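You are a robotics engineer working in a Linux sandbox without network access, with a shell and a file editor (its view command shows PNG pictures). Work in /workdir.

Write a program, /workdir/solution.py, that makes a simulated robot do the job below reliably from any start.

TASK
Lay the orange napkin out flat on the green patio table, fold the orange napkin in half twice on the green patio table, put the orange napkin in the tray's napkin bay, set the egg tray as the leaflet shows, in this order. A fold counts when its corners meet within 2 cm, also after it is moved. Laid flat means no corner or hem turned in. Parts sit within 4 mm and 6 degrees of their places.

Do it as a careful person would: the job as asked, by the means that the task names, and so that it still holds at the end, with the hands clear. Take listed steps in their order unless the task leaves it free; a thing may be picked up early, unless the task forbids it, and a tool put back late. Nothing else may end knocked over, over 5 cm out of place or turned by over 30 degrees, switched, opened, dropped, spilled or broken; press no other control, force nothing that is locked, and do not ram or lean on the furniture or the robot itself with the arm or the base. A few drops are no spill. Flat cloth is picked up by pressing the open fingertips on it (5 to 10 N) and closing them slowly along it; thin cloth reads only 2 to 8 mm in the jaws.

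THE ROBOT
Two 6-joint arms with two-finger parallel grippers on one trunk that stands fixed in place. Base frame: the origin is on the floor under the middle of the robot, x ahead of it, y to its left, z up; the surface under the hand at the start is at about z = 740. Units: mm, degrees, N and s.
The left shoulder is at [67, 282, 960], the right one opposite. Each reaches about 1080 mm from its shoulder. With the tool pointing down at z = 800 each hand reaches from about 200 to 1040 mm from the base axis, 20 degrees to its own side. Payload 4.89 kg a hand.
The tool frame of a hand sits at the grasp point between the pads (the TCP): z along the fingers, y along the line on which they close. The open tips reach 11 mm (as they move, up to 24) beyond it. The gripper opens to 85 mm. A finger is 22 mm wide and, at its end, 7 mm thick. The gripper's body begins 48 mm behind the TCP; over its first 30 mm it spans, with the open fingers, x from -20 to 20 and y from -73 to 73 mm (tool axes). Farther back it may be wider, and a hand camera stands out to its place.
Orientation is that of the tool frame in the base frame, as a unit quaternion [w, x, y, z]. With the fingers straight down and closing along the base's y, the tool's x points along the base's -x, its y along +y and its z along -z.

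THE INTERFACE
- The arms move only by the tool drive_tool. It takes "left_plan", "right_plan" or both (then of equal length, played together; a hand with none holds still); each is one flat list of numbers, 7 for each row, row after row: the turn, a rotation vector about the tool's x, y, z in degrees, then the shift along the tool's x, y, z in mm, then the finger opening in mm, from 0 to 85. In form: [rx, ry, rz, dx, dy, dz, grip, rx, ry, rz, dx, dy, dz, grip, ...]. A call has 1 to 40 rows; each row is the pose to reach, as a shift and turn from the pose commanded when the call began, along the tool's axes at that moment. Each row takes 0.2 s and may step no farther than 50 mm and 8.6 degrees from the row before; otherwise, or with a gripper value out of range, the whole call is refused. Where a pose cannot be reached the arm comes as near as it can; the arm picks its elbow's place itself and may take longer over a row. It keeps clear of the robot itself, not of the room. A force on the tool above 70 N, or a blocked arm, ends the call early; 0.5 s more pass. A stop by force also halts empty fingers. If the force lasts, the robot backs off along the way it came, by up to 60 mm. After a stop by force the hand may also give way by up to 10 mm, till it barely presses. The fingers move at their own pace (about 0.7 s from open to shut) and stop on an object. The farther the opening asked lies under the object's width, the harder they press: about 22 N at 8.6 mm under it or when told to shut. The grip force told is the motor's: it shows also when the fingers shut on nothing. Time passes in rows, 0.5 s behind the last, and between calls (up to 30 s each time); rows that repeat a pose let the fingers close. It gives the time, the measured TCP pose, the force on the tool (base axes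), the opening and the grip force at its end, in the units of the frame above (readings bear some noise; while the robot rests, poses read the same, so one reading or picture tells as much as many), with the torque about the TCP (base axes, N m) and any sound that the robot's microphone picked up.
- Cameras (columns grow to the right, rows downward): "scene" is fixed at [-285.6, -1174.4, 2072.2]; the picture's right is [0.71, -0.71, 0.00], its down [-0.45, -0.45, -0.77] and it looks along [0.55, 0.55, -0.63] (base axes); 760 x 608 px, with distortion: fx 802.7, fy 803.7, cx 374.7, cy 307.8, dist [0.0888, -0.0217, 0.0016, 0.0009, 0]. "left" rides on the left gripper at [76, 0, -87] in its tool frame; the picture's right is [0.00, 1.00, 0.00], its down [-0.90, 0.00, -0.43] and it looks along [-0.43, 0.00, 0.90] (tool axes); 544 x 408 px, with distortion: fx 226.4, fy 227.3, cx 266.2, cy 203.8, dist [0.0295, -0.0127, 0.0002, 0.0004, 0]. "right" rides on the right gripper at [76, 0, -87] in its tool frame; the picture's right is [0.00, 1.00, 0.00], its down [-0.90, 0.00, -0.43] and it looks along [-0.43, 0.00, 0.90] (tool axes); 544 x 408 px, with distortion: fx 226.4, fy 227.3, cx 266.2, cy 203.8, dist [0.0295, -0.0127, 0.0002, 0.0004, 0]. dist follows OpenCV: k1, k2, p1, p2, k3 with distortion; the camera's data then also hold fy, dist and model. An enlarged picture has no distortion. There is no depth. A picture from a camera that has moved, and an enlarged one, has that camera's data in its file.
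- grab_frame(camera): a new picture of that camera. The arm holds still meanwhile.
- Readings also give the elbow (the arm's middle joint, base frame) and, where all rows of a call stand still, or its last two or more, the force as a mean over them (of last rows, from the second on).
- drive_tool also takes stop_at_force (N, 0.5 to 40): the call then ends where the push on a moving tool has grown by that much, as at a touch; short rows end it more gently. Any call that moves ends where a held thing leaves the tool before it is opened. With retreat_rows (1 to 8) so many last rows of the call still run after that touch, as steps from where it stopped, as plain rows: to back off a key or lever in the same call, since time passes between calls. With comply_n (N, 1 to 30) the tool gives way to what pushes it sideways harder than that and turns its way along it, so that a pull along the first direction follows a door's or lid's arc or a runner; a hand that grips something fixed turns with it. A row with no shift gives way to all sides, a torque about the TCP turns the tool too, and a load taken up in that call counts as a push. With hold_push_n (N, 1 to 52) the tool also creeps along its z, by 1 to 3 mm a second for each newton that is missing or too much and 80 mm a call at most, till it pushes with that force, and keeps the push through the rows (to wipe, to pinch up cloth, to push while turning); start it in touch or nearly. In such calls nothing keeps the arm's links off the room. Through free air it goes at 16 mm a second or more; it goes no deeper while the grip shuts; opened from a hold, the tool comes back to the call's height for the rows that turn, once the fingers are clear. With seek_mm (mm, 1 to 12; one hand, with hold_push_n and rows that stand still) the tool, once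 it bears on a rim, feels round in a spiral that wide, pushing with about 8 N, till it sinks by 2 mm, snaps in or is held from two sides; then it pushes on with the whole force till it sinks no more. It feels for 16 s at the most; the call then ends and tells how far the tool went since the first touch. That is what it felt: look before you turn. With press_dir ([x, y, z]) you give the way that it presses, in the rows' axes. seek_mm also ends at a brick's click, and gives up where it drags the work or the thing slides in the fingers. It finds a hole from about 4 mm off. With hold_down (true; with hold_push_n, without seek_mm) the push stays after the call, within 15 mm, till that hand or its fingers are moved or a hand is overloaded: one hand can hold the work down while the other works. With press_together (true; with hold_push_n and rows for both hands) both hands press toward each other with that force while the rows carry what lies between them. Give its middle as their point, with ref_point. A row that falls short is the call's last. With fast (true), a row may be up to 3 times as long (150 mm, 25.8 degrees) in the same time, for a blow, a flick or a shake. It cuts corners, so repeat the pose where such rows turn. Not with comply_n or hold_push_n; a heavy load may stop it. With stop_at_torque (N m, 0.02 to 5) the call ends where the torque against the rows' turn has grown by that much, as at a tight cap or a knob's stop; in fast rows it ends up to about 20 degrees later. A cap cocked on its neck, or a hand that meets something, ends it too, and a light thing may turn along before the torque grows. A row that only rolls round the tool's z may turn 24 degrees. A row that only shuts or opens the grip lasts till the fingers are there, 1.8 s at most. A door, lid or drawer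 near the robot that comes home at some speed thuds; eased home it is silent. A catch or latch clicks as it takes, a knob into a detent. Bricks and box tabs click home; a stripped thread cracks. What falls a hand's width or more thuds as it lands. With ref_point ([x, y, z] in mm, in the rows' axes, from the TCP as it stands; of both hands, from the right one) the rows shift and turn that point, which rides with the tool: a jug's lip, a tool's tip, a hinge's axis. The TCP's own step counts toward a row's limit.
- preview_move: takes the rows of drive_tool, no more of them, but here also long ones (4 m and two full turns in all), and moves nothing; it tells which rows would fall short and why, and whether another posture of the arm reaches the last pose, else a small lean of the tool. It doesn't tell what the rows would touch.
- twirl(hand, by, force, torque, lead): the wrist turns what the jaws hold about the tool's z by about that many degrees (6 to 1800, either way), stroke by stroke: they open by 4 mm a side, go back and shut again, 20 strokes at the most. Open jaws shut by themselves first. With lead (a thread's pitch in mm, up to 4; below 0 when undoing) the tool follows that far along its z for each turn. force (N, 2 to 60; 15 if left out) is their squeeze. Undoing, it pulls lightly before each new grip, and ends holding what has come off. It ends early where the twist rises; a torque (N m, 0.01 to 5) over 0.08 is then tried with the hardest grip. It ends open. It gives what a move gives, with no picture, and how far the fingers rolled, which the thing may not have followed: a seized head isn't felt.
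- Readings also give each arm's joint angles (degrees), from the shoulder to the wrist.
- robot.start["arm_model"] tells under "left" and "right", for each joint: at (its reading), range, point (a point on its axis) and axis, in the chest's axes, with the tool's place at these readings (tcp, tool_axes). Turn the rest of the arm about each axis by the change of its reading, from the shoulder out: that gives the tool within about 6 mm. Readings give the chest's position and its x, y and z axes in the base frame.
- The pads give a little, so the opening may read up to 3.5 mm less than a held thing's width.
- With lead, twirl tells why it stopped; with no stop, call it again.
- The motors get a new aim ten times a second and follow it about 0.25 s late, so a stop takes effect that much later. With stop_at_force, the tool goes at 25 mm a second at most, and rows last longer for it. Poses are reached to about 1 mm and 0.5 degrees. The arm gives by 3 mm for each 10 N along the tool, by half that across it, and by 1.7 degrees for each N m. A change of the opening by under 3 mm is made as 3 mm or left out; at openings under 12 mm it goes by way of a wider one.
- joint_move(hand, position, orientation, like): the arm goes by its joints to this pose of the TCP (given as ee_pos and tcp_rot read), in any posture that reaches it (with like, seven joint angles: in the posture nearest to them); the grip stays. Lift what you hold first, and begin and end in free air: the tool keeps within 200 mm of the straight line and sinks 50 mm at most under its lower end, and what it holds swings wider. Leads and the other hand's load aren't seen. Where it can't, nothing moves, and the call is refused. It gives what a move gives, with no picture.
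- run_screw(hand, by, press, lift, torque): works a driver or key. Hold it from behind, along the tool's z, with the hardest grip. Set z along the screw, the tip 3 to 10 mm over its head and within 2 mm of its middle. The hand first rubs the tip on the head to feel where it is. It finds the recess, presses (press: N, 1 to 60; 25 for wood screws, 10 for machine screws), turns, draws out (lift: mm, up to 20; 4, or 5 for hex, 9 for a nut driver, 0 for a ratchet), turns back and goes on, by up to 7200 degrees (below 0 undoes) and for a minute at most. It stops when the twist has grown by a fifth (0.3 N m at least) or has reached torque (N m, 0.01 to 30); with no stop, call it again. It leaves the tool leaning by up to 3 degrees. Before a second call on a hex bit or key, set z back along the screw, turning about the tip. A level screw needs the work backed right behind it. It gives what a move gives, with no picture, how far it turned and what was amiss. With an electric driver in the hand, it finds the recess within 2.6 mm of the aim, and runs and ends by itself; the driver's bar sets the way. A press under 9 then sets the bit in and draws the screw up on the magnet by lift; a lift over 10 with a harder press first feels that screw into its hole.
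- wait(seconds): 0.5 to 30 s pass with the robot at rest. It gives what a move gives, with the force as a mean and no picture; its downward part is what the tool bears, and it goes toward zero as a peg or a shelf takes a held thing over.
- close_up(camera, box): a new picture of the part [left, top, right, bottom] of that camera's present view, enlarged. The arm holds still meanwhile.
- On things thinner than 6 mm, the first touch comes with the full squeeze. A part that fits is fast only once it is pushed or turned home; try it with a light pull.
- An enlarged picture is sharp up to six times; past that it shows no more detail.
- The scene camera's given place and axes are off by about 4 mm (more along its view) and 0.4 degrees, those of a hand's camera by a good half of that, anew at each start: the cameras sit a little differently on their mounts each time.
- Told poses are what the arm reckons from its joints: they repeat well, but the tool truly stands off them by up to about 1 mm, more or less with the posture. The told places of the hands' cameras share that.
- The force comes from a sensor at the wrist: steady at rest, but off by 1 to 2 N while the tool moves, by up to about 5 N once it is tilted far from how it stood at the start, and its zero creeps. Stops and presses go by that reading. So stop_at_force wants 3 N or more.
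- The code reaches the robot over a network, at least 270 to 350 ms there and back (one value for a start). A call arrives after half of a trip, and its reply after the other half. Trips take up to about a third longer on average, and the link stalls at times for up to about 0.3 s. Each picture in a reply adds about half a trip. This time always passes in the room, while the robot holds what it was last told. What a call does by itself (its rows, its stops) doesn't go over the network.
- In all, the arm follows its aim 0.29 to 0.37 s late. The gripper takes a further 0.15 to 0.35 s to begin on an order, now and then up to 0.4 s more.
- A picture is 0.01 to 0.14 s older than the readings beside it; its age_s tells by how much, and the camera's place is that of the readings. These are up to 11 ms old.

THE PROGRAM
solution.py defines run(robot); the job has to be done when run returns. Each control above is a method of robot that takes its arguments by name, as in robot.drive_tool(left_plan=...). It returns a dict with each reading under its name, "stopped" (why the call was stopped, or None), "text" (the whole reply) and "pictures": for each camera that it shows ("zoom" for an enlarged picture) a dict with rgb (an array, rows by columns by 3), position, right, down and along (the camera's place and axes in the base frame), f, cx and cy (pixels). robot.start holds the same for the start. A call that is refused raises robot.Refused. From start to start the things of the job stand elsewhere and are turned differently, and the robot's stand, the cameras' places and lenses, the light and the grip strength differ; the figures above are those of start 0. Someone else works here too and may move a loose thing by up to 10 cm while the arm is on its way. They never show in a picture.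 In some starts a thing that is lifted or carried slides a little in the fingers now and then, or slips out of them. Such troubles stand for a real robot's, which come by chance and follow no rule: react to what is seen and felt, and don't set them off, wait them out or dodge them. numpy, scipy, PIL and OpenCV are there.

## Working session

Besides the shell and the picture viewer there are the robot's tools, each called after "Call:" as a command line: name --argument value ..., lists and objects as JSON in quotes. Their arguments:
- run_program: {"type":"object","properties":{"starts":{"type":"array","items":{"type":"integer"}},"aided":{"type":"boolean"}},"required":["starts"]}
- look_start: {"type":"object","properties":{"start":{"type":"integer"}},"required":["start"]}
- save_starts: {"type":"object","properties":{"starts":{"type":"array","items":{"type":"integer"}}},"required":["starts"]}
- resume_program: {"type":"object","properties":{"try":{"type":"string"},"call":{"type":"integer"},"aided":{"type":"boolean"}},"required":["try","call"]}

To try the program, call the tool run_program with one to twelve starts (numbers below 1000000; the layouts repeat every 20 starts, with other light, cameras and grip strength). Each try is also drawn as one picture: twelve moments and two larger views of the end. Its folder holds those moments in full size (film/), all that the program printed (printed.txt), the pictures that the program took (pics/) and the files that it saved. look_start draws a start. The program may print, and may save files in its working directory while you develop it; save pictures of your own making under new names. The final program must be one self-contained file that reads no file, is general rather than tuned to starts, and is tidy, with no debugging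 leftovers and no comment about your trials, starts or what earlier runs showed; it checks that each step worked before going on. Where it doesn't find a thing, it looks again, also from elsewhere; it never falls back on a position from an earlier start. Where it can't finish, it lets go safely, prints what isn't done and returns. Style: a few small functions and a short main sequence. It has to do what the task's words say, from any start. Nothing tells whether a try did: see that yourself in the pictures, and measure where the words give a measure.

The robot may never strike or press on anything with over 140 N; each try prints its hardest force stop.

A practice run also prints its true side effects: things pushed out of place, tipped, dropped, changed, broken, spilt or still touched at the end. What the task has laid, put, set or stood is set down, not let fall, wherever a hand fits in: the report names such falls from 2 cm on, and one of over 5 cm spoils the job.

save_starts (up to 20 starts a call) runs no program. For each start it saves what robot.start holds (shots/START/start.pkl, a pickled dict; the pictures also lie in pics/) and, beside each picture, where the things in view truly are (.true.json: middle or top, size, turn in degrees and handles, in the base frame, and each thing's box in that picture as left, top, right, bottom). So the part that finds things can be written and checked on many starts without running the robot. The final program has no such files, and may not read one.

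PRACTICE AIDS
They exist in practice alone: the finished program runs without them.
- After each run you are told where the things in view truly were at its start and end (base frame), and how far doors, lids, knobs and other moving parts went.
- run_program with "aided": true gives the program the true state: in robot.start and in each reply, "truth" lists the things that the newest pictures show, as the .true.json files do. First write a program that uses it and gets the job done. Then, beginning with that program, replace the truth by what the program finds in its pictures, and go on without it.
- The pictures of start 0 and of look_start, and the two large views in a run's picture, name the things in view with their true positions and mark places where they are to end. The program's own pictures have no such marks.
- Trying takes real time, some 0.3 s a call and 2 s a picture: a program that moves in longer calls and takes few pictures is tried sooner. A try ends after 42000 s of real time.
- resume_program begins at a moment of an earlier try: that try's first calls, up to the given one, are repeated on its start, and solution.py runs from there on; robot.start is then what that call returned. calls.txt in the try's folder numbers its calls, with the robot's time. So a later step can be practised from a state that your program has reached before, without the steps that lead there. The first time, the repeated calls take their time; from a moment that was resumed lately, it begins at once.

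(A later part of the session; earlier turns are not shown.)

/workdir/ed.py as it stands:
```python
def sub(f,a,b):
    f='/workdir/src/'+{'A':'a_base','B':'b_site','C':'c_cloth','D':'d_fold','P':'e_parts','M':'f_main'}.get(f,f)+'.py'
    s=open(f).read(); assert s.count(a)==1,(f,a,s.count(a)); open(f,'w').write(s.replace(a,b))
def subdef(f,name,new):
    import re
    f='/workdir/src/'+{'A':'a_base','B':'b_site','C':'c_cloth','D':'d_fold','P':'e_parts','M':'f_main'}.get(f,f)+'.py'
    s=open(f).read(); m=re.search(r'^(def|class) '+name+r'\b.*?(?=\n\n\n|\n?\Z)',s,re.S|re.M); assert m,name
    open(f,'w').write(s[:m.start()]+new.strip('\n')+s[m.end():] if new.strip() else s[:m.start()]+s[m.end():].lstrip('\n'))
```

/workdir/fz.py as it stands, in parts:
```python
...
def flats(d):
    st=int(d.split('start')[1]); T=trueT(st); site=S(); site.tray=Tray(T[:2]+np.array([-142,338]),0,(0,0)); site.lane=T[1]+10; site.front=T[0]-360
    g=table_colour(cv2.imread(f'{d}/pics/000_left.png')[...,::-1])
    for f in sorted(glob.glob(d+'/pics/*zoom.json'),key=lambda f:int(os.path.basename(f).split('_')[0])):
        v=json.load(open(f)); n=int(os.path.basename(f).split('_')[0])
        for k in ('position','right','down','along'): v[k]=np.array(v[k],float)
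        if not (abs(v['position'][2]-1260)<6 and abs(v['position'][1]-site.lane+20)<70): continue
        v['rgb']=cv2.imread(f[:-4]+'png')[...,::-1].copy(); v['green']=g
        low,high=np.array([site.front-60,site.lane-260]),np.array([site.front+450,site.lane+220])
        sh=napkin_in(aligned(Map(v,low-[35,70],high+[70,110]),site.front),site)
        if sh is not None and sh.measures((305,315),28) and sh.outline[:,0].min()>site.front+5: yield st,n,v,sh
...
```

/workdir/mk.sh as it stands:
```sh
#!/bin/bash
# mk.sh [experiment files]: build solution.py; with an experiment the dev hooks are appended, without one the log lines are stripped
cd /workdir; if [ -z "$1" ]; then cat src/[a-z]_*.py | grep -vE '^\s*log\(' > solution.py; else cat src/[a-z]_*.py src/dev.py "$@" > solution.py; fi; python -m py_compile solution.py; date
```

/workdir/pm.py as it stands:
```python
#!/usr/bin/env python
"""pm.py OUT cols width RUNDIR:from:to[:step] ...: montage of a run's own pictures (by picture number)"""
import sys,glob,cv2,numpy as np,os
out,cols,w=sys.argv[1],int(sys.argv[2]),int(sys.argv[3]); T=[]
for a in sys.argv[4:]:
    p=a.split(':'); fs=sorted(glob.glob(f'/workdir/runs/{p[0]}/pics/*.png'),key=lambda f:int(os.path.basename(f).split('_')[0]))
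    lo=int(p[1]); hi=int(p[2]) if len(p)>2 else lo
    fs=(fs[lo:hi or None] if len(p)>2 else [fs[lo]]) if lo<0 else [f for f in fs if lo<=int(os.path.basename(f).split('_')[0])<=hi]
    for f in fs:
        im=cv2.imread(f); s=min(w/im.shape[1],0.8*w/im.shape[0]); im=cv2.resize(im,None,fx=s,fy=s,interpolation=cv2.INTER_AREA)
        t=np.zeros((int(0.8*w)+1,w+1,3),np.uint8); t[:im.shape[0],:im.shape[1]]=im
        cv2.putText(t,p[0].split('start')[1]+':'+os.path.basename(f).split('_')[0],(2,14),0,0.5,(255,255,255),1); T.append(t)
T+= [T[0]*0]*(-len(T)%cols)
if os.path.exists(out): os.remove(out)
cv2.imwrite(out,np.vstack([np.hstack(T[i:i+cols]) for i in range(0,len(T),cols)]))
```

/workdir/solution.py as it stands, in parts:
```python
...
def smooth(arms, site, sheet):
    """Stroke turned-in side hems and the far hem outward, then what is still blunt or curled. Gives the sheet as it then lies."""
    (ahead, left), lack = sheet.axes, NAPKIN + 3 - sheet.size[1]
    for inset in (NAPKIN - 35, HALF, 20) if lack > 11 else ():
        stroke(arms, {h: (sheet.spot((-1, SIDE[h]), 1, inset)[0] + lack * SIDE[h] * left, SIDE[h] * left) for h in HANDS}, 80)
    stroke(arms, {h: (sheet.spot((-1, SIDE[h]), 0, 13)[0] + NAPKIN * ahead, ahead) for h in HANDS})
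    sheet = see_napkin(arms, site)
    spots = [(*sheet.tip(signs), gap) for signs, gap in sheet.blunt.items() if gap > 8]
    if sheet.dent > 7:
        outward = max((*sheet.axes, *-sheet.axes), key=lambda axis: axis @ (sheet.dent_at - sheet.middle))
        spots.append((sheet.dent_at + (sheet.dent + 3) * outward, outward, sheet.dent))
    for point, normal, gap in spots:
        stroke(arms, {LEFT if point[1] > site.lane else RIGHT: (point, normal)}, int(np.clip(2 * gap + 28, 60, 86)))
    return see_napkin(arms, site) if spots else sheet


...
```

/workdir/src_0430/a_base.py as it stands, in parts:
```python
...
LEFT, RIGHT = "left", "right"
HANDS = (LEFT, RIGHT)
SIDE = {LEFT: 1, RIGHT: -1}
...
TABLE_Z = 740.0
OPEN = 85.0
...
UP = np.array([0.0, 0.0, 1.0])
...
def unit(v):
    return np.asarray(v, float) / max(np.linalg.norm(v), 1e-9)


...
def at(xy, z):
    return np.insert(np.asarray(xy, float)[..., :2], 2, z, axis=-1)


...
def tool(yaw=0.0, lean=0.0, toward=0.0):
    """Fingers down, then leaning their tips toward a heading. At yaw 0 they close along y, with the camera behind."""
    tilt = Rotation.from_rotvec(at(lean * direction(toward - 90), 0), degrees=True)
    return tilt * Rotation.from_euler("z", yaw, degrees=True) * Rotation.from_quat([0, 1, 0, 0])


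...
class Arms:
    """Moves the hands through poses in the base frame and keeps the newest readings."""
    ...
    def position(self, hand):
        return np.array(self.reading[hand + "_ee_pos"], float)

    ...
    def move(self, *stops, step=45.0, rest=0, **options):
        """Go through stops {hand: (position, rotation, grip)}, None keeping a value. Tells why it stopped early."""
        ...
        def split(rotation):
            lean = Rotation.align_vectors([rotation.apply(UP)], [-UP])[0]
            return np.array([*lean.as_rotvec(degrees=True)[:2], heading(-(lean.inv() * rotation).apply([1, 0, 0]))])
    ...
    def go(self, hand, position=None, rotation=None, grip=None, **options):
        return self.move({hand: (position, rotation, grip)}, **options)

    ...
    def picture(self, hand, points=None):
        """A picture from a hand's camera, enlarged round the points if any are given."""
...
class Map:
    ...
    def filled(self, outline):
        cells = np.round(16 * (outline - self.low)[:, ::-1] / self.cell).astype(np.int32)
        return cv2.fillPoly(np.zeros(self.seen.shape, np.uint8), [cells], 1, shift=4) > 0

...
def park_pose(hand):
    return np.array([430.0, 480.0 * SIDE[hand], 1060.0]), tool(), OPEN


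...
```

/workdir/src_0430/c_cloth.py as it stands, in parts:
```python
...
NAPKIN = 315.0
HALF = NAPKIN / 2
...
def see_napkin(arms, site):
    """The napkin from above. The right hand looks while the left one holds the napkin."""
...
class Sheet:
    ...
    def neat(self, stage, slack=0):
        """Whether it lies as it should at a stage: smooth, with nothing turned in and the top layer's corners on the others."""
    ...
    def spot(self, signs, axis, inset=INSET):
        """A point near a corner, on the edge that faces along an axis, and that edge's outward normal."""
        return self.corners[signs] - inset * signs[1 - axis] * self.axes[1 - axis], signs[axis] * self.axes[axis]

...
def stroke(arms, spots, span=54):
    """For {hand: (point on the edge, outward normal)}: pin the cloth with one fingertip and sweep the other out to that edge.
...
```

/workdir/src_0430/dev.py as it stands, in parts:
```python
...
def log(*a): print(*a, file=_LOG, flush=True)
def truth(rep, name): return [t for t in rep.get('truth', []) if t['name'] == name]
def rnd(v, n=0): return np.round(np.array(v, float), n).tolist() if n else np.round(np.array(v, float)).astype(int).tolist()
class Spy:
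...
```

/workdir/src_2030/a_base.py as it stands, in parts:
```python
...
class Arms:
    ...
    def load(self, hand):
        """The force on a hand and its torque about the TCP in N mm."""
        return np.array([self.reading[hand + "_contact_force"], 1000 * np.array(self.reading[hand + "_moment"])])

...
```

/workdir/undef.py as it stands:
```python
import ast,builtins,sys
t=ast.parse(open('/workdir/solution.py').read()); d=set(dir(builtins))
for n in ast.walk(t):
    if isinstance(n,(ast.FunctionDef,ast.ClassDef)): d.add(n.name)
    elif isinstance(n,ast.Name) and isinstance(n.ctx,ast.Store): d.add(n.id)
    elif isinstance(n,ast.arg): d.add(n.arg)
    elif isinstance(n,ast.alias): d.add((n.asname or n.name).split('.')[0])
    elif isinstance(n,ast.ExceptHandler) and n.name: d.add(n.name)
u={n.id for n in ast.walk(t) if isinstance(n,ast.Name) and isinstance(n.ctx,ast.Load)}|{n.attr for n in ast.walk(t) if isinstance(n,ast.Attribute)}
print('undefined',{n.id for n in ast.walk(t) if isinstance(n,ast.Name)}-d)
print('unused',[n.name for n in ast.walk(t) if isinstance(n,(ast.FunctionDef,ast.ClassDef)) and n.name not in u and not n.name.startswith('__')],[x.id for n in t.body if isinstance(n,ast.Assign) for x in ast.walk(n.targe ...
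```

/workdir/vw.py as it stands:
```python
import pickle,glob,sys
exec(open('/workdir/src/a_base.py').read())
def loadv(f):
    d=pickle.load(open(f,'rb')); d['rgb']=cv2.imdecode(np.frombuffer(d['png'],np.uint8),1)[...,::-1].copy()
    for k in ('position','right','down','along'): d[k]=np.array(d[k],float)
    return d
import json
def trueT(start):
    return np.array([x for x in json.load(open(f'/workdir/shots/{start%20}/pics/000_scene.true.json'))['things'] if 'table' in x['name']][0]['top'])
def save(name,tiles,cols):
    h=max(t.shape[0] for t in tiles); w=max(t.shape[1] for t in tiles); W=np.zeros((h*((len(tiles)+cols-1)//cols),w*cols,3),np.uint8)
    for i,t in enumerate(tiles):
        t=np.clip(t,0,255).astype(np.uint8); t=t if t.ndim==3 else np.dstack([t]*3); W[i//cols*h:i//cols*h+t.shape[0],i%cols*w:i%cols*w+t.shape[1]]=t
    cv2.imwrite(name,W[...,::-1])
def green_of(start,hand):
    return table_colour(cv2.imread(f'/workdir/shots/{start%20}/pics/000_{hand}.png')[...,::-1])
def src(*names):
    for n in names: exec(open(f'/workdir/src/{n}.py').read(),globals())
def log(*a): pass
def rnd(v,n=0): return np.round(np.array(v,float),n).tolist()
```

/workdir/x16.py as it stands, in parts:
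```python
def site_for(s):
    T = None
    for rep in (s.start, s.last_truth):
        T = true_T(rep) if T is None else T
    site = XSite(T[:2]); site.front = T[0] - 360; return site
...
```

Call:
resume_program --try "054_start157" --call 264 --aided true

```text
start 157: the program ran to its end; ended at 789 s after 22 calls; force stops 0; side effects: none; picture: runs/060_start157/film.png
truly, at the start (base frame, mm): orange napkin middle [636.0, 153.0, 759.0], its own corners [[610.0, 189.0, 741.0], [553.0, 126.0, 741.0], [717.0, 112.0, 741.0], [755.0, 203.0, 741.0]], 25% lying open; green patio table top [780.0, 120.0, 740.0], turned -90.0 degrees; tray's napkin bay top [699.0, 458.0, 746.0], turned -90.0 degrees; egg cup middle [626.0, -105.0, 762.0], turned -50.0 degrees; boiled egg middle [821.0, -56.0, 768.0], turned -176.0 degrees; egg cup middle [648.0, -284.0, 762.0], turned 166.0 degrees; boiled egg middle [663.0, -30.0, 768.0], turned -175.0 degrees; salt pot middle [571.0, -293.0, 767.0], turned 39.0 degrees; pepper pot middle [831.0, -165.0, 767.0], turned 12.0 degrees; honey pot middle [518.0, -84.0, 762.0], turned 71.0 degrees; honey pot lid middle [612.0, -194.0, 756.0], turned -117.0 degrees; egg tray middle [638.0, 458.0, 753.0], turned -90.0 degrees
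truly, at the end (base frame, mm): orange napkin middle [700.0, 458.0, 749.0], its own corners [[621.0, 384.0, 747.0], [629.0, 385.0, 747.0], [625.0, 389.0, 752.0], [619.0, 386.0, 747.0]], 26% lying open; green patio table top [780.0, 120.0, 740.0], turned -90.0 degrees; tray's napkin bay top [699.0, 458.0, 746.0], turned -90.0 degrees; egg cup middle [530.0, -187.0, 762.0], turned -95.0 degrees; boiled egg middle [824.0, -313.0, 768.0], turned -176.0 degrees; egg cup middle [648.0, -284.0, 762.0], turned 166.0 degrees; boiled egg middle [725.0, -327.0, 768.0], turned 154.0 degrees; salt pot middle [571.0, -293.0, 767.0], turned 39.0 degrees; pepper pot middle [831.0, -165.0, 767.0], turned 12.0 degrees; honey pot middle [487.0, -266.0, 762.0], turned 46.0 degrees; honey pot lid middle [612.0, -194.0, 756.0], turned -117.0 degrees; egg tray middle [638.0, 458.0, 753.0], turned -90.0 degrees; divider board middle [585.0, -613.0, 776.0], turned -90.0 degrees; cane plate middle [498.0, -660.0, 757.0], turned -90.0 degrees; grooved shelf board middle [635.0, -660.0, 776.0], turned -90.0 degrees; divider board middle [585.0, -707.0, 776.0], turned -90.0 degrees
quarter [[719,1,741],[719,7,740],[718,8,748],[719,0,741]] xy 8 3d 11 top 758.0
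slid [[394,70,736],[406,67,727],[400,68,744],[394,71,737]] xy 13 3d 18 top 758.0
 gripped [(2.8, 0, 1)] [[410,73,774],[416,68,767],[412,71,774],[408,73,778]] xy 9 3d 14 top 778.0
 laid [[634,397,779],[641,398,772],[636,398,779],[632,396,783]] xy 9 3d 14 top 783.0
 off [[621,384,747],[629,385,747],[625,389,752],[619,386,747]] xy 10 3d 10 top 764.0
bay [[621,384,747],[629,385,747],[625,389,752],[619,386,747]] xy 10 3d 10 top 764.0
```

```bash
cd /workdir && cp sol_053.py solution.py
```

```text
(no output)
```

```bash
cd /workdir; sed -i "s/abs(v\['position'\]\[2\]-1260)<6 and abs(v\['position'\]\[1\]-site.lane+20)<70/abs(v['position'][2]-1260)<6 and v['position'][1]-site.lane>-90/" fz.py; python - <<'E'
import json
print(json.load(open('runs/053_start146/pics/147_zoom.json'))['position'])
E
rm -f v/a.png v/b.png; ./fz.py runs/053_start* runs/054_start* | sed 's/\.0//g'
```

```text
[620.7, -17.0, 1261.4]
144 292 size [313, 316] area 0.97 dent 5.8 at [151, 37] blunt [1.5, 2.4, 3.3, 1] short [[-4, 4], [-3, -2], [2, 0], [-0, -1]]
145 129 size [322, 320] area 0.995 dent 6.4 at [154, 75] blunt [2.1, 2.1, 2.2, 6.9] short [[-1, -3], [-0, 4], [1, -2], [-1, -0]]
146 147 size [318, 317] area 0.984 dent 5.2 at [154, 5] blunt [3.6, 1.3, 0.8, 7.6] short [[4, -2], [4, 3], [-3, -0], [-4, 1]]
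147 223 size [315, 316] area 0.977 dent 6.1 at [151, 74] blunt [2.4, 4, 1.1, 1.4] short [[-1, 2], [-2, -3], [-1, 2], [-0, -2]]
148 287 size [318, 316] area 0.983 dent 8.2 at [151, -96] blunt [6.8, 3, 2.1, 3.4] short [[-0, 1], [-2, -1], [-1, 2], [2, -2]]
149 172 size [318, 317] area 0.991 dent 3.5 at [155, -16] blunt [2.3, 4.1, 2.1, 5.3] short [[-3, -3], [-1, 2], [-0, -2], [-1, 2]]
150 146 size [318, 317] area 0.979 dent 7 at [152, -0] blunt [3.2, 1.4, 1, 2.8] short [[-1, 2], [-3, -1], [-3, 2], [2, -3]]
151 135 size [317, 321] area 0.994 dent 4.5 at [154, -82] blunt [1.9, 2.1, 0.4, 2.4] short [[-5, -0], [-1, 4], [2, -3], [-0, 5]]
152 130 size [323, 320] area 101 dent 4.7 at [156, 80] blunt [2.1, 2.9, 1.7, 3.5] short [[-0, -0], [0, 3], [0, -2], [1, 2]]
153 175 size [318, 317] area 0.985 dent 3.8 at [39, 155] blunt [1.3, 5.6, 3, 2.3] short [[-2, -4], [-2, 4], [0, -3], [0, 4]]
154 385 size [317, 319] area 0.985 dent 5.4 at [151, 35] blunt [5.1, 4.3, 2.2, 6.6] short [[-1, 4], [-3, -1], [1, 1], [2, -2]]
155 215 size [320, 318] area 0.994 dent 8.8 at [151, -24] blunt [3, 5.2, 0.8, 2.1] short [[3, -1], [2, 3], [-6, -4], [-0, 3]]
156 345 size [318, 321] area 1 dent 7.2 at [152, -65] blunt [5.3, 2.8, 1.5, 1.3] short [[-2, 3], [-4, -2], [-1, 4], [-1, 0]]
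157 273 size [319, 319] area 107 dent 3.5 at [-156, -119] blunt [4.1, 3.2, 4.5, 4.3] short [[4, -1], [3, 2], [-5, -3], [-2, 2]]
158 122 size [320, 316] area 0.991 dent 3.4 at [156, -77] blunt [4.2, 1.1, 2.1, 6.2] short [[-0, 1], [-3, -2], [0, 3], [4, -3]]
159 270 size [319, 315] area 0.99 dent 4 at [156, 6] blunt [2.9, 3.8, 2.6, 7.4] short [[3, 2], [5, -4], [-0, 5], [-6, -4]]
160 275 size [319, 320] area 106 dent 3.6 at [156, 0] blunt [0.8, 3.9, 5.8, 1.5] short [[-2, -3], [-2, 3], [0, -2], [2, 2]]
161 181 size [316, 315] area 0.966 dent 9.3 at [149, 36] blunt [8.5, 2.1, 0.7, 10.4] short [[3, -2], [3, 2], [-3, -1], [-3, 4]]
162 141 size [318, 316] area 0.978 dent 6.4 at [152, -35] blunt [6.4, 1.4, 1.4, 2.9] short [[-2, 0], [-2, -2], [-0, 3], [2, -8]]
163 474 size [324, 318] area 0.997 dent 7 at [153, 68] blunt [2.9, 6.5, 6.7, 4] short [[1, 2], [5, -2], [-3, 3], [-4, -5]]
164 175 size [316, 317] area 0.981 dent 5.3 at [152, 28] blunt [3.6, 2.9, 3.6, 1.2] short [[-4, 4], [-3, -3], [-1, 0], [-0, -2]]
165 148 size [317, 319] area 0.994 dent 3.5 at [-79, -156] blunt [3.3, 1.2, 2.4, 1.9] short [[-4, 5], [-3, -4], [1, 1], [0, -0]]
166 133 size [321, 316] area 0.988 dent 6.8 at [153, 34] blunt [2.7, 2, 0.8, 5.2] short [[3, -4], [4, 3], [-5, 0], [-2, 1]]
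167 185 size [320, 315] area 0.985 dent 4.2 at [154, 51] blunt [2.3, 7.9, 0.9, 1.4] short [[1, 4], [4, -5], [-5, -0], [-3, -1]]
```

View /workdir/v/a.png

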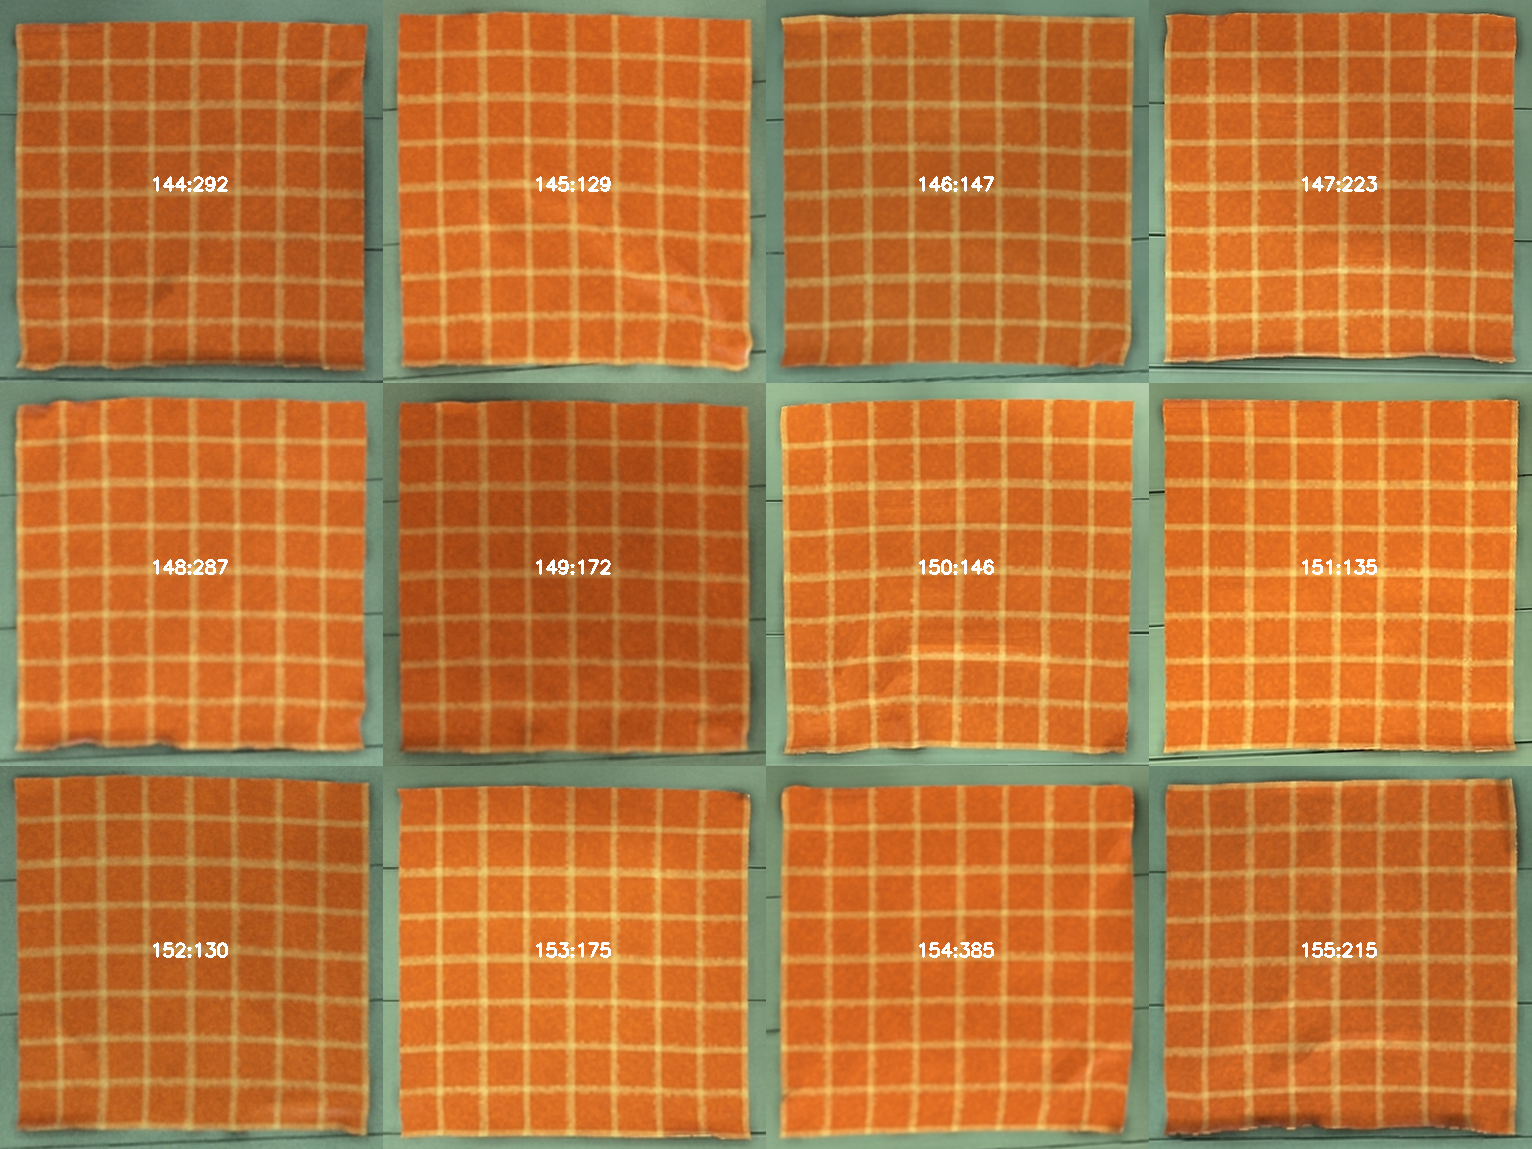

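View /workdir/v/b.png

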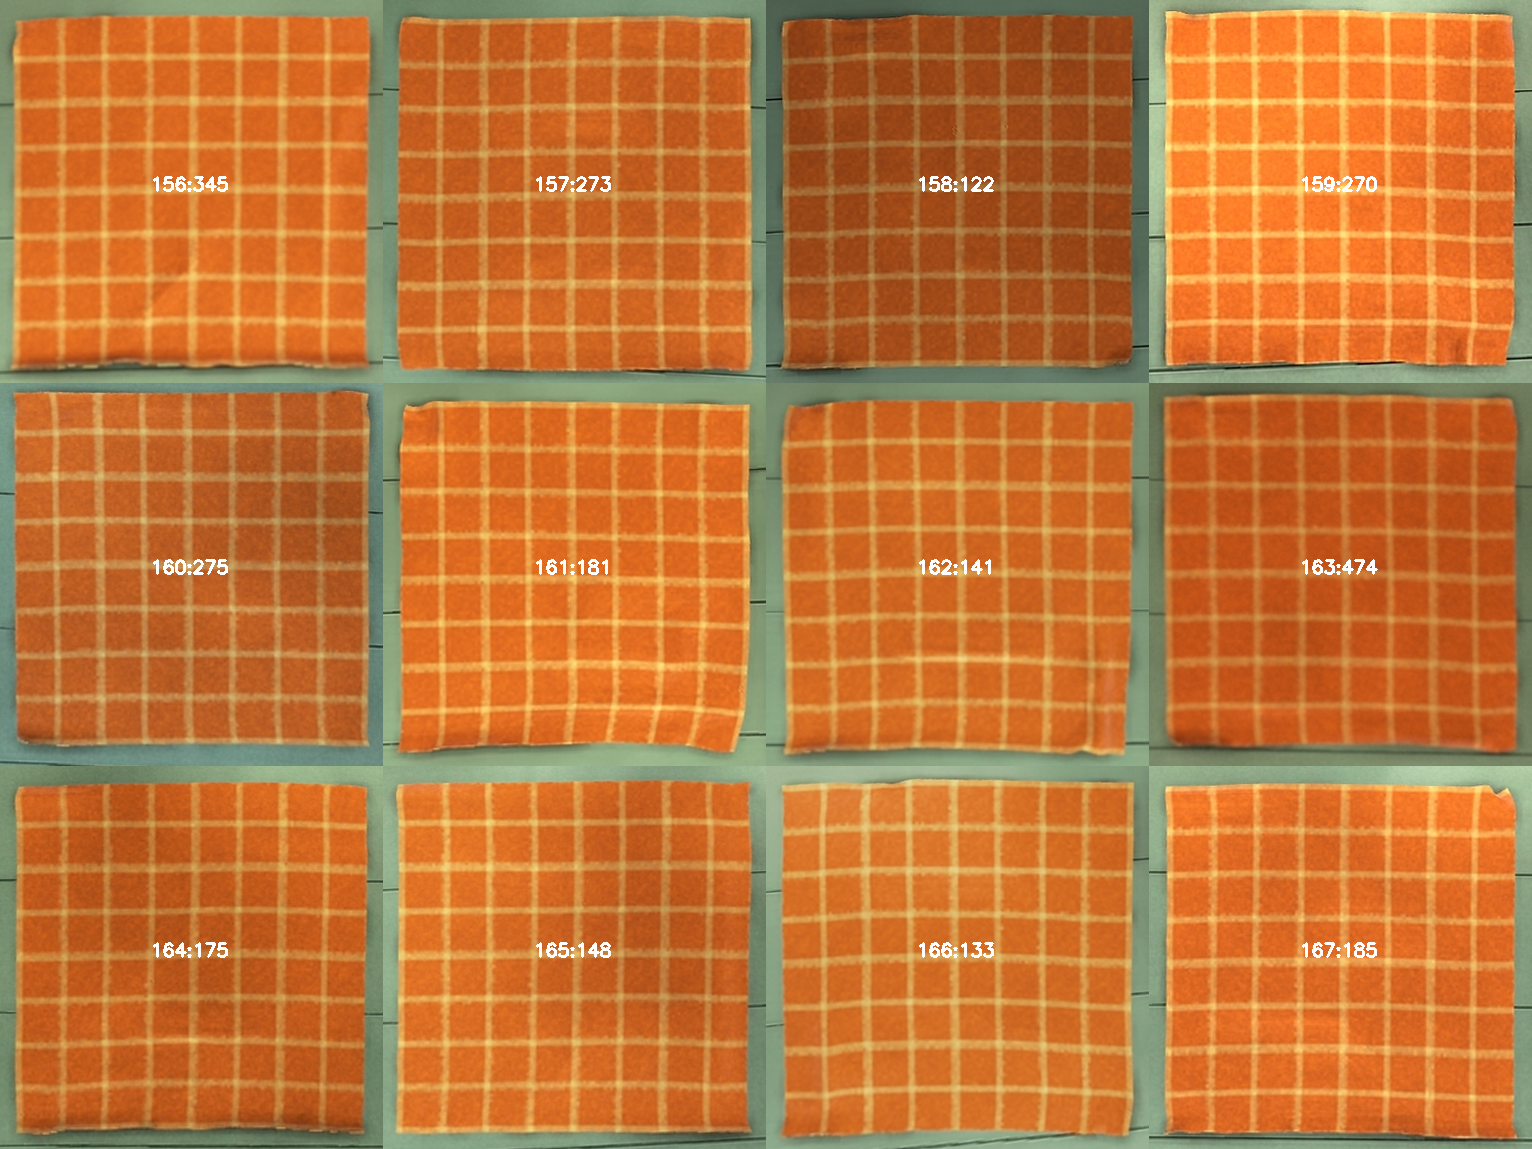

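```bash
cd /workdir && python - <<'E'
import glob,re
for d in sorted(glob.glob('runs/050_*')):
    L=open(d+'/log.txt').read().split('\n'); last=None; out=[]
    for i,l in enumerate(L):
        if 'see_napkin close_up' in l: last=l; 
        if l.startswith('   neat 0'): nl=l; fl=last
        if ' slide ' in l and 'fl' in dir() and fl: out.append(fl.split()[0]+' '+' '.join(fl.split()[-2:])+' '+' '.join(nl.split()[2:4])); fl=None
    print(d[-3:],out)
E
grep -n "def smooth" -A16 src/c_cloth.py | head -5; cat > x17.py <<'E'
exec_x16 = None
def hem_shot(arms, sheet, y):
    """the far hem, looking along it from the right"""
    point = at(sheet.middle + 150 * sheet.axes[0] + y * sheet.axes[1], TABLE_Z + 5); m = arms.mount[RIGHT]
    rotation = tool(90, 42, 90)
    pos = point - rotation.apply(m['position'] + 250 * unit(m['along'] - .3 * m['down']))
    arms.move({RIGHT: (pos + 100 * UP, rotation, OPEN), LEFT: park_pose(LEFT)}, {RIGHT: (pos, None, None)})
    v = arms.picture(RIGHT, np.array([point + [dx, dy, dz] for dx in (-40, 40) for dy in (-90, 150) for dz in (-8, 20)]))
    arms.go(RIGHT, arms.position(RIGHT) + 100 * UP)
def state(arms, site, tag):
    sheet = see_napkin(arms, site); t = truth(arms.robot.last_truth, 'orange napkin')[0]
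    print(tag, t['lies_open'], t['top_z'], 'dent', round(sheet.dent, 1), rnd(sheet.size), round(sheet.area / NAPKIN ** 2, 3)); hem_shot(arms, sheet, -20); return sheet
def run(robot):
    robot = Spy(robot); arms = Arms(robot); site = site_for(robot)
    sheet = state(arms, site, 'flat')
    for pair in ((13, 110), (110, 13), (60, 60)):
        ahead = sheet.axes[0]
        stroke(arms, {h: (sheet.spot((-1, SIDE[h]), 0, i)[0] + NAPKIN * ahead, ahead) for h, i in zip(HANDS, pair)}, 60)
        sheet = state(arms, site, str(pair))
    stroke(arms, {LEFT: (sheet.spot((-1, 1), 0, HALF)[0] + NAPKIN * ahead, ahead)}, 60)
    sheet = state(arms, site, 'middle')
E
./mk.sh xlib3.py x16.py x17.py
```

```text
105 ['#119 0.99 751.0 dent 4']
111 ['#87 0.96 760.0 dent 6']
121 ['#162 0.99 756.0 dent 3']
126 ['#174 0.97 755.0 dent 10', '#312 0.99 749.0 dent 6', '#459 0.97 753.0 dent 4', '#553 0.96 751.0 dent 9', '#659 0.97 754.0 dent 7']
132 ['#107 0.97 753.0 dent 10']
133 ['#106 0.98 754.0 dent 4', '#265 0.98 754.0 dent 6']
136 ['#130 0.99 753.0 dent 6', '#243 0.97 755.0 dent 6']
137 ['#124 0.99 752.0 dent 5']
139 ['#115 0.99 752.0 dent 6']
141 ['#326 0.98 749.0 dent 4']
142 ['#139 0.99 752.0 dent 8', '#234 0.95 753.0 dent 7']
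143 ['#201 0.98 747.0 dent 6']
332:def smooth(arms, site, sheet):
333-    """Stroke turned-in side hems and the far hem outward, then what is still blunt or curled. Gives the sheet as it then lies."""
334-    (ahead, left), lack = sheet.axes, NAPKIN + 3 - sheet.size[1]
335-    for inset in (NAPKIN - 35, HALF, 20) if lack > 11 else ():
336-        stroke(arms, {h: (sheet.spot((-1, SIDE[h]), 1, inset)[0] + lack * SIDE[h] * left, SIDE[h] * left) for h in HANDS}, 80)
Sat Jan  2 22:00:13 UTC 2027
```

Call:
resume_program --try "053_start155" --call 173 --aided true

```text
start 155: the program ran to its end; ended at 587 s after 50 calls; force stops 0; side effects: none; picture: runs/061_start155/film.png
truly, at the start (base frame, mm): orange napkin middle [666.0, -14.0, 760.0], its own corners [[644.0, 20.0, 741.0], [566.0, -40.0, 744.0], [734.0, -106.0, 741.0], [784.0, 14.0, 742.0]], 25% lying open; green patio table top [780.0, -30.0, 740.0], turned -90.0 degrees; tray's napkin bay top [699.0, 308.0, 746.0], turned -90.0 degrees; egg cup middle [696.0, -450.0, 762.0], turned 39.0 degrees; boiled egg middle [486.0, -310.0, 768.0], turned 83.0 degrees; egg cup middle [501.0, -234.0, 762.0], turned -178.0 degrees; boiled egg middle [818.0, -223.0, 768.0], turned -53.0 degrees; salt pot middle [560.0, -578.0, 767.0], turned 150.0 degrees; pepper pot middle [469.0, -105.0, 767.0], turned 42.0 degrees; honey pot middle [558.0, -463.0, 762.0], turned 177.0 degrees; honey pot lid middle [830.0, -358.0, 756.0], turned 78.0 degrees; egg tray middle [638.0, 308.0, 753.0], turned -90.0 degrees
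truly, at the end (base frame, mm): orange napkin middle [618.0, -19.0, 742.0], its own corners [[466.0, 135.0, 753.0], [776.0, 134.0, 745.0], [771.0, -177.0, 749.0], [461.0, -171.0, 741.0]], 98% lying open; green patio table top [780.0, -30.0, 740.0], turned -90.0 degrees; tray's napkin bay top [699.0, 308.0, 746.0], turned -90.0 degrees; egg cup middle [696.0, -450.0, 762.0], turned 39.0 degrees; boiled egg middle [485.0, -340.0, 768.0], turned 38.0 degrees; egg cup middle [583.0, -340.0, 762.0], turned -178.0 degrees; boiled egg middle [807.0, -479.0, 768.0], turned -52.0 degrees; salt pot middle [560.0, -578.0, 767.0], turned 150.0 degrees; pepper pot middle [486.0, -422.0, 767.0], turned -2.0 degrees; honey pot middle [558.0, -463.0, 762.0], turned 177.0 degrees; honey pot lid middle [830.0, -358.0, 756.0], turned 78.0 degrees; leaflet middle [990.0, -307.0, 873.0], turned -95.0 degrees; egg tray middle [638.0, 308.0, 753.0], turned -90.0 degrees
flat 0.96 753.0 dent 8.8 [321, 318] 0.996
(13, 110) 0.98 753.0 dent 4.8 [316, 323] 0.998
(110, 13) 0.98 753.0 dent 4.3 [318, 322] 1.0
(60, 60) 0.98 753.0 dent 4.9 [318, 321] 0.999
middle 0.98 753.0 dent 5.8 [318, 322] 1.0
```

```bash
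cd /workdir && cp sol_053.py solution.py; ls runs/061_start155/pics | grep png; rm -f v/a.png; ./pm.py v/a.png 5 310 061_start155:1:999
```

```text
216_zoom.png
217_left.png
218_right.png
219_scene.png
221_zoom.png
223_zoom.png
233_zoom.png
235_zoom.png
245_zoom.png
247_zoom.png
257_zoom.png
259_zoom.png
266_zoom.png
268_zoom.png
```

```bash
cd /workdir && python - <<'E'
import cv2,numpy as np
T=[cv2.resize(cv2.imread(f'runs/061_start155/pics/{n}_zoom.png'),(390,330)) for n in (223,235,247,268)]
U=[cv2.resize(cv2.imread(f'runs/061_start155/pics/{n}_zoom.png'),(390,290)) for n in (221,233,245,266)]
cv2.imwrite('v/a.png',np.vstack([np.hstack(T),np.hstack(U)]))
E
```

```text
(no output)
```

View /workdir/v/a.png

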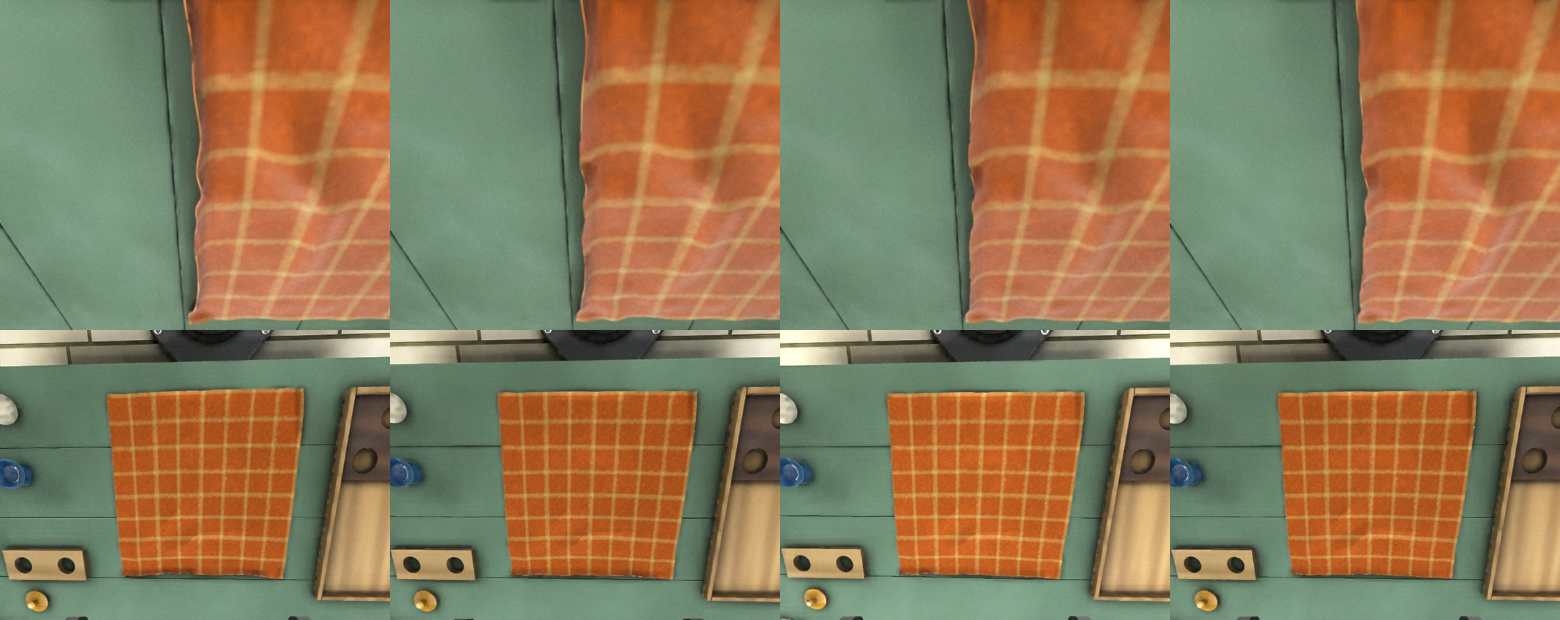

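```bash
cd /workdir; cat > t30.py <<'E'
__name__='x'; exec(open('/workdir/fz.py').read())
for d in sys.argv[1:]:
    out=[]
    for st,n,v,sh in flats(d):
        p=sh.plan; inside=p.filled(sh.outline); bare=inside&(p.red-p.blue<0.42)
        dt=cv2.distanceTransform(inside.astype(np.uint8),cv2.DIST_L2,5)
        if sh.neat(0,3): out.append(f'{n}:{bare.sum()}/{dt[bare].max(initial=0):.1f}')
    print(st,*out)
E
python t30.py runs/053_start* runs/054_start* runs/047_start* runs/044_start*
```

```text
144 277:0/0.0 286:0/0.0 292:0/0.0
145 129:0/0.0
146 147:0/0.0
147 172:0/0.0 181:0/0.0 192:0/0.0 216:0/0.0 223:0/0.0
148 141:0/0.0 148:0/0.0 272:0/0.0 280:0/0.0 287:0/0.0
149 163:0/0.0 172:0/0.0
150 146:0/0.0
151 135:0/0.0
152 121:0/0.0 130:0/0.0
153 126:0/0.0 143:0/0.0 168:0/0.0 175:0/0.0
154 175:0/0.0 184:0/0.0 195:0/0.0 206:0/0.0 215:0/0.0 226:0/0.0 261:0/0.0 376:0/0.0 385:0/0.0
155 168:0/0.0 215:0/0.0
156 222:0/0.0 231:0/0.0 331:0/0.0 339:0/0.0 345:0/0.0
157 191:0/0.0 198:0/0.0 264:0/0.0 273:0/0.0
158 105:0/0.0 115:0/0.0 122:0/0.0
159 138:0/0.0 147:0/0.0 262:0/0.0 270:0/0.0
160 132:0/0.0 142:0/0.0 149:0/0.0 260:0/0.0 268:0/0.0 275:0/0.0
161 170:0/0.0 181:0/0.0
162 141:0/0.0
163 227:0/0.0 251:0/0.0 258:0/0.0 374:0/0.0 440:0/0.0 451:0/0.0 465:0/0.0 474:0/0.0
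164 159:0/0.0 168:0/0.0 175:0/0.0
165 139:0/0.0 148:0/0.0
166 124:5/1.0 133:1/1.0
167 178:0/0.0 185:1/1.0
132 119:0/0.0 129:0/0.0 136:0/0.0 231:0/0.0 438:0/0.0 612:0/0.0 620:0/0.0 630:0/0.0
133 126:0/0.0 212:0/0.0 223:0/0.0 538:0/0.0 546:0/0.0 792:0/0.0 806:0/0.0 814:0/0.0
134 213:0/0.0 222:0/0.0
135 213:0/0.0 221:0/0.0
136 120:0/0.0 127:0/0.0 232:0/0.0 389:0/0.0
137 144:0/0.0 160:2/1.0 169:0/0.0 176:0/0.0 332:0/0.0 488:0/0.0 502:0/0.0 511:0/0.0
138 114:0/0.0
139 148:0/0.0 164:0/0.0 173:0/0.0 180:0/0.0 263:0/0.0 273:0/0.0 297:0/0.0
140 137:0/0.0 185:0/0.0 194:0/0.0
141 187:0/0.0 198:0/0.0 344:0/0.0 441:0/0.0 447:0/0.0
142 225:0/0.0
143 169:0/0.0 176:0/0.0 330:0/0.0
120 147:0/0.0 156:0/0.0
121 252:0/0.0 385:9/36.2
122 200:0/0.0 207:0/0.0
123 251:0/0.0 262:0/0.0
124 129:0/0.0 139:0/0.0
125 146:0/0.0 153:0/0.0
126 237:0/0.0 261:0/0.0 285:0/0.0 296:0/0.0 453:0/0.0 462:0/0.0 472:0/0.0
127 219:0/0.0
128 131:0/0.0 141:0/0.0
129 155:0/0.0 164:1/1.0 171:0/0.0
130 146:0/0.0 153:0/0.0
131 170:0/0.0 179:0/0.0 243:0/0.0
```

```bash
cd /workdir && python - <<'E'
exec(open('ed.py').read())
sub('c_cloth','''    stroke(arms, {h: (sheet.spot((-1, SIDE[h]), 0, 13)[0] + NAPKIN * ahead, ahead) for h in HANDS})
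''','''    for insets in ((13, 100), (100, 13)):
        stroke(arms, {h: (sheet.spot((-1, SIDE[h]), 0, inset)[0] + NAPKIN * ahead, ahead) for h, inset in zip(HANDS, insets)})
''')
E
./mk.sh; python undef.py; diff sol_053.py solution.py; cp solution.py sol_062.py; cp -r src src_2230b
```

```text
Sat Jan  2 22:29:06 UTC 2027
undefined set()
unused [] []
821c821,822
<     stroke(arms, {h: (sheet.spot((-1, SIDE[h]), 0, 13)[0] + NAPKIN * ahead, ahead) for h in HANDS})
---
>     for insets in ((13, 100), (100, 13)):
>         stroke(arms, {h: (sheet.spot((-1, SIDE[h]), 0, inset)[0] + NAPKIN * ahead, ahead) for h, inset in zip(HANDS, insets)})
908c909,910
<     path = ((-20, 120), (overhang + 20, 16), (overhang - 12, -30), (0, overhang - 40), (0, -8), (4, 2), (4, 2))
---
>     depth = 20 + 0.6 * overhang
>     path = ((-20, 120), (overhang + 20, 16), (overhang - 12, -depth), (0, 7 - depth), (0, -8), (4, 2), (4, 2))
993c995
<     take_overhang(arms, {LEFT: (start, tool(course - 90, SLANT, course), 0)}, 30)
---
>     take_overhang(arms, {LEFT: (start, tool(course - 90, SLANT, course), 1)}, 30)
```

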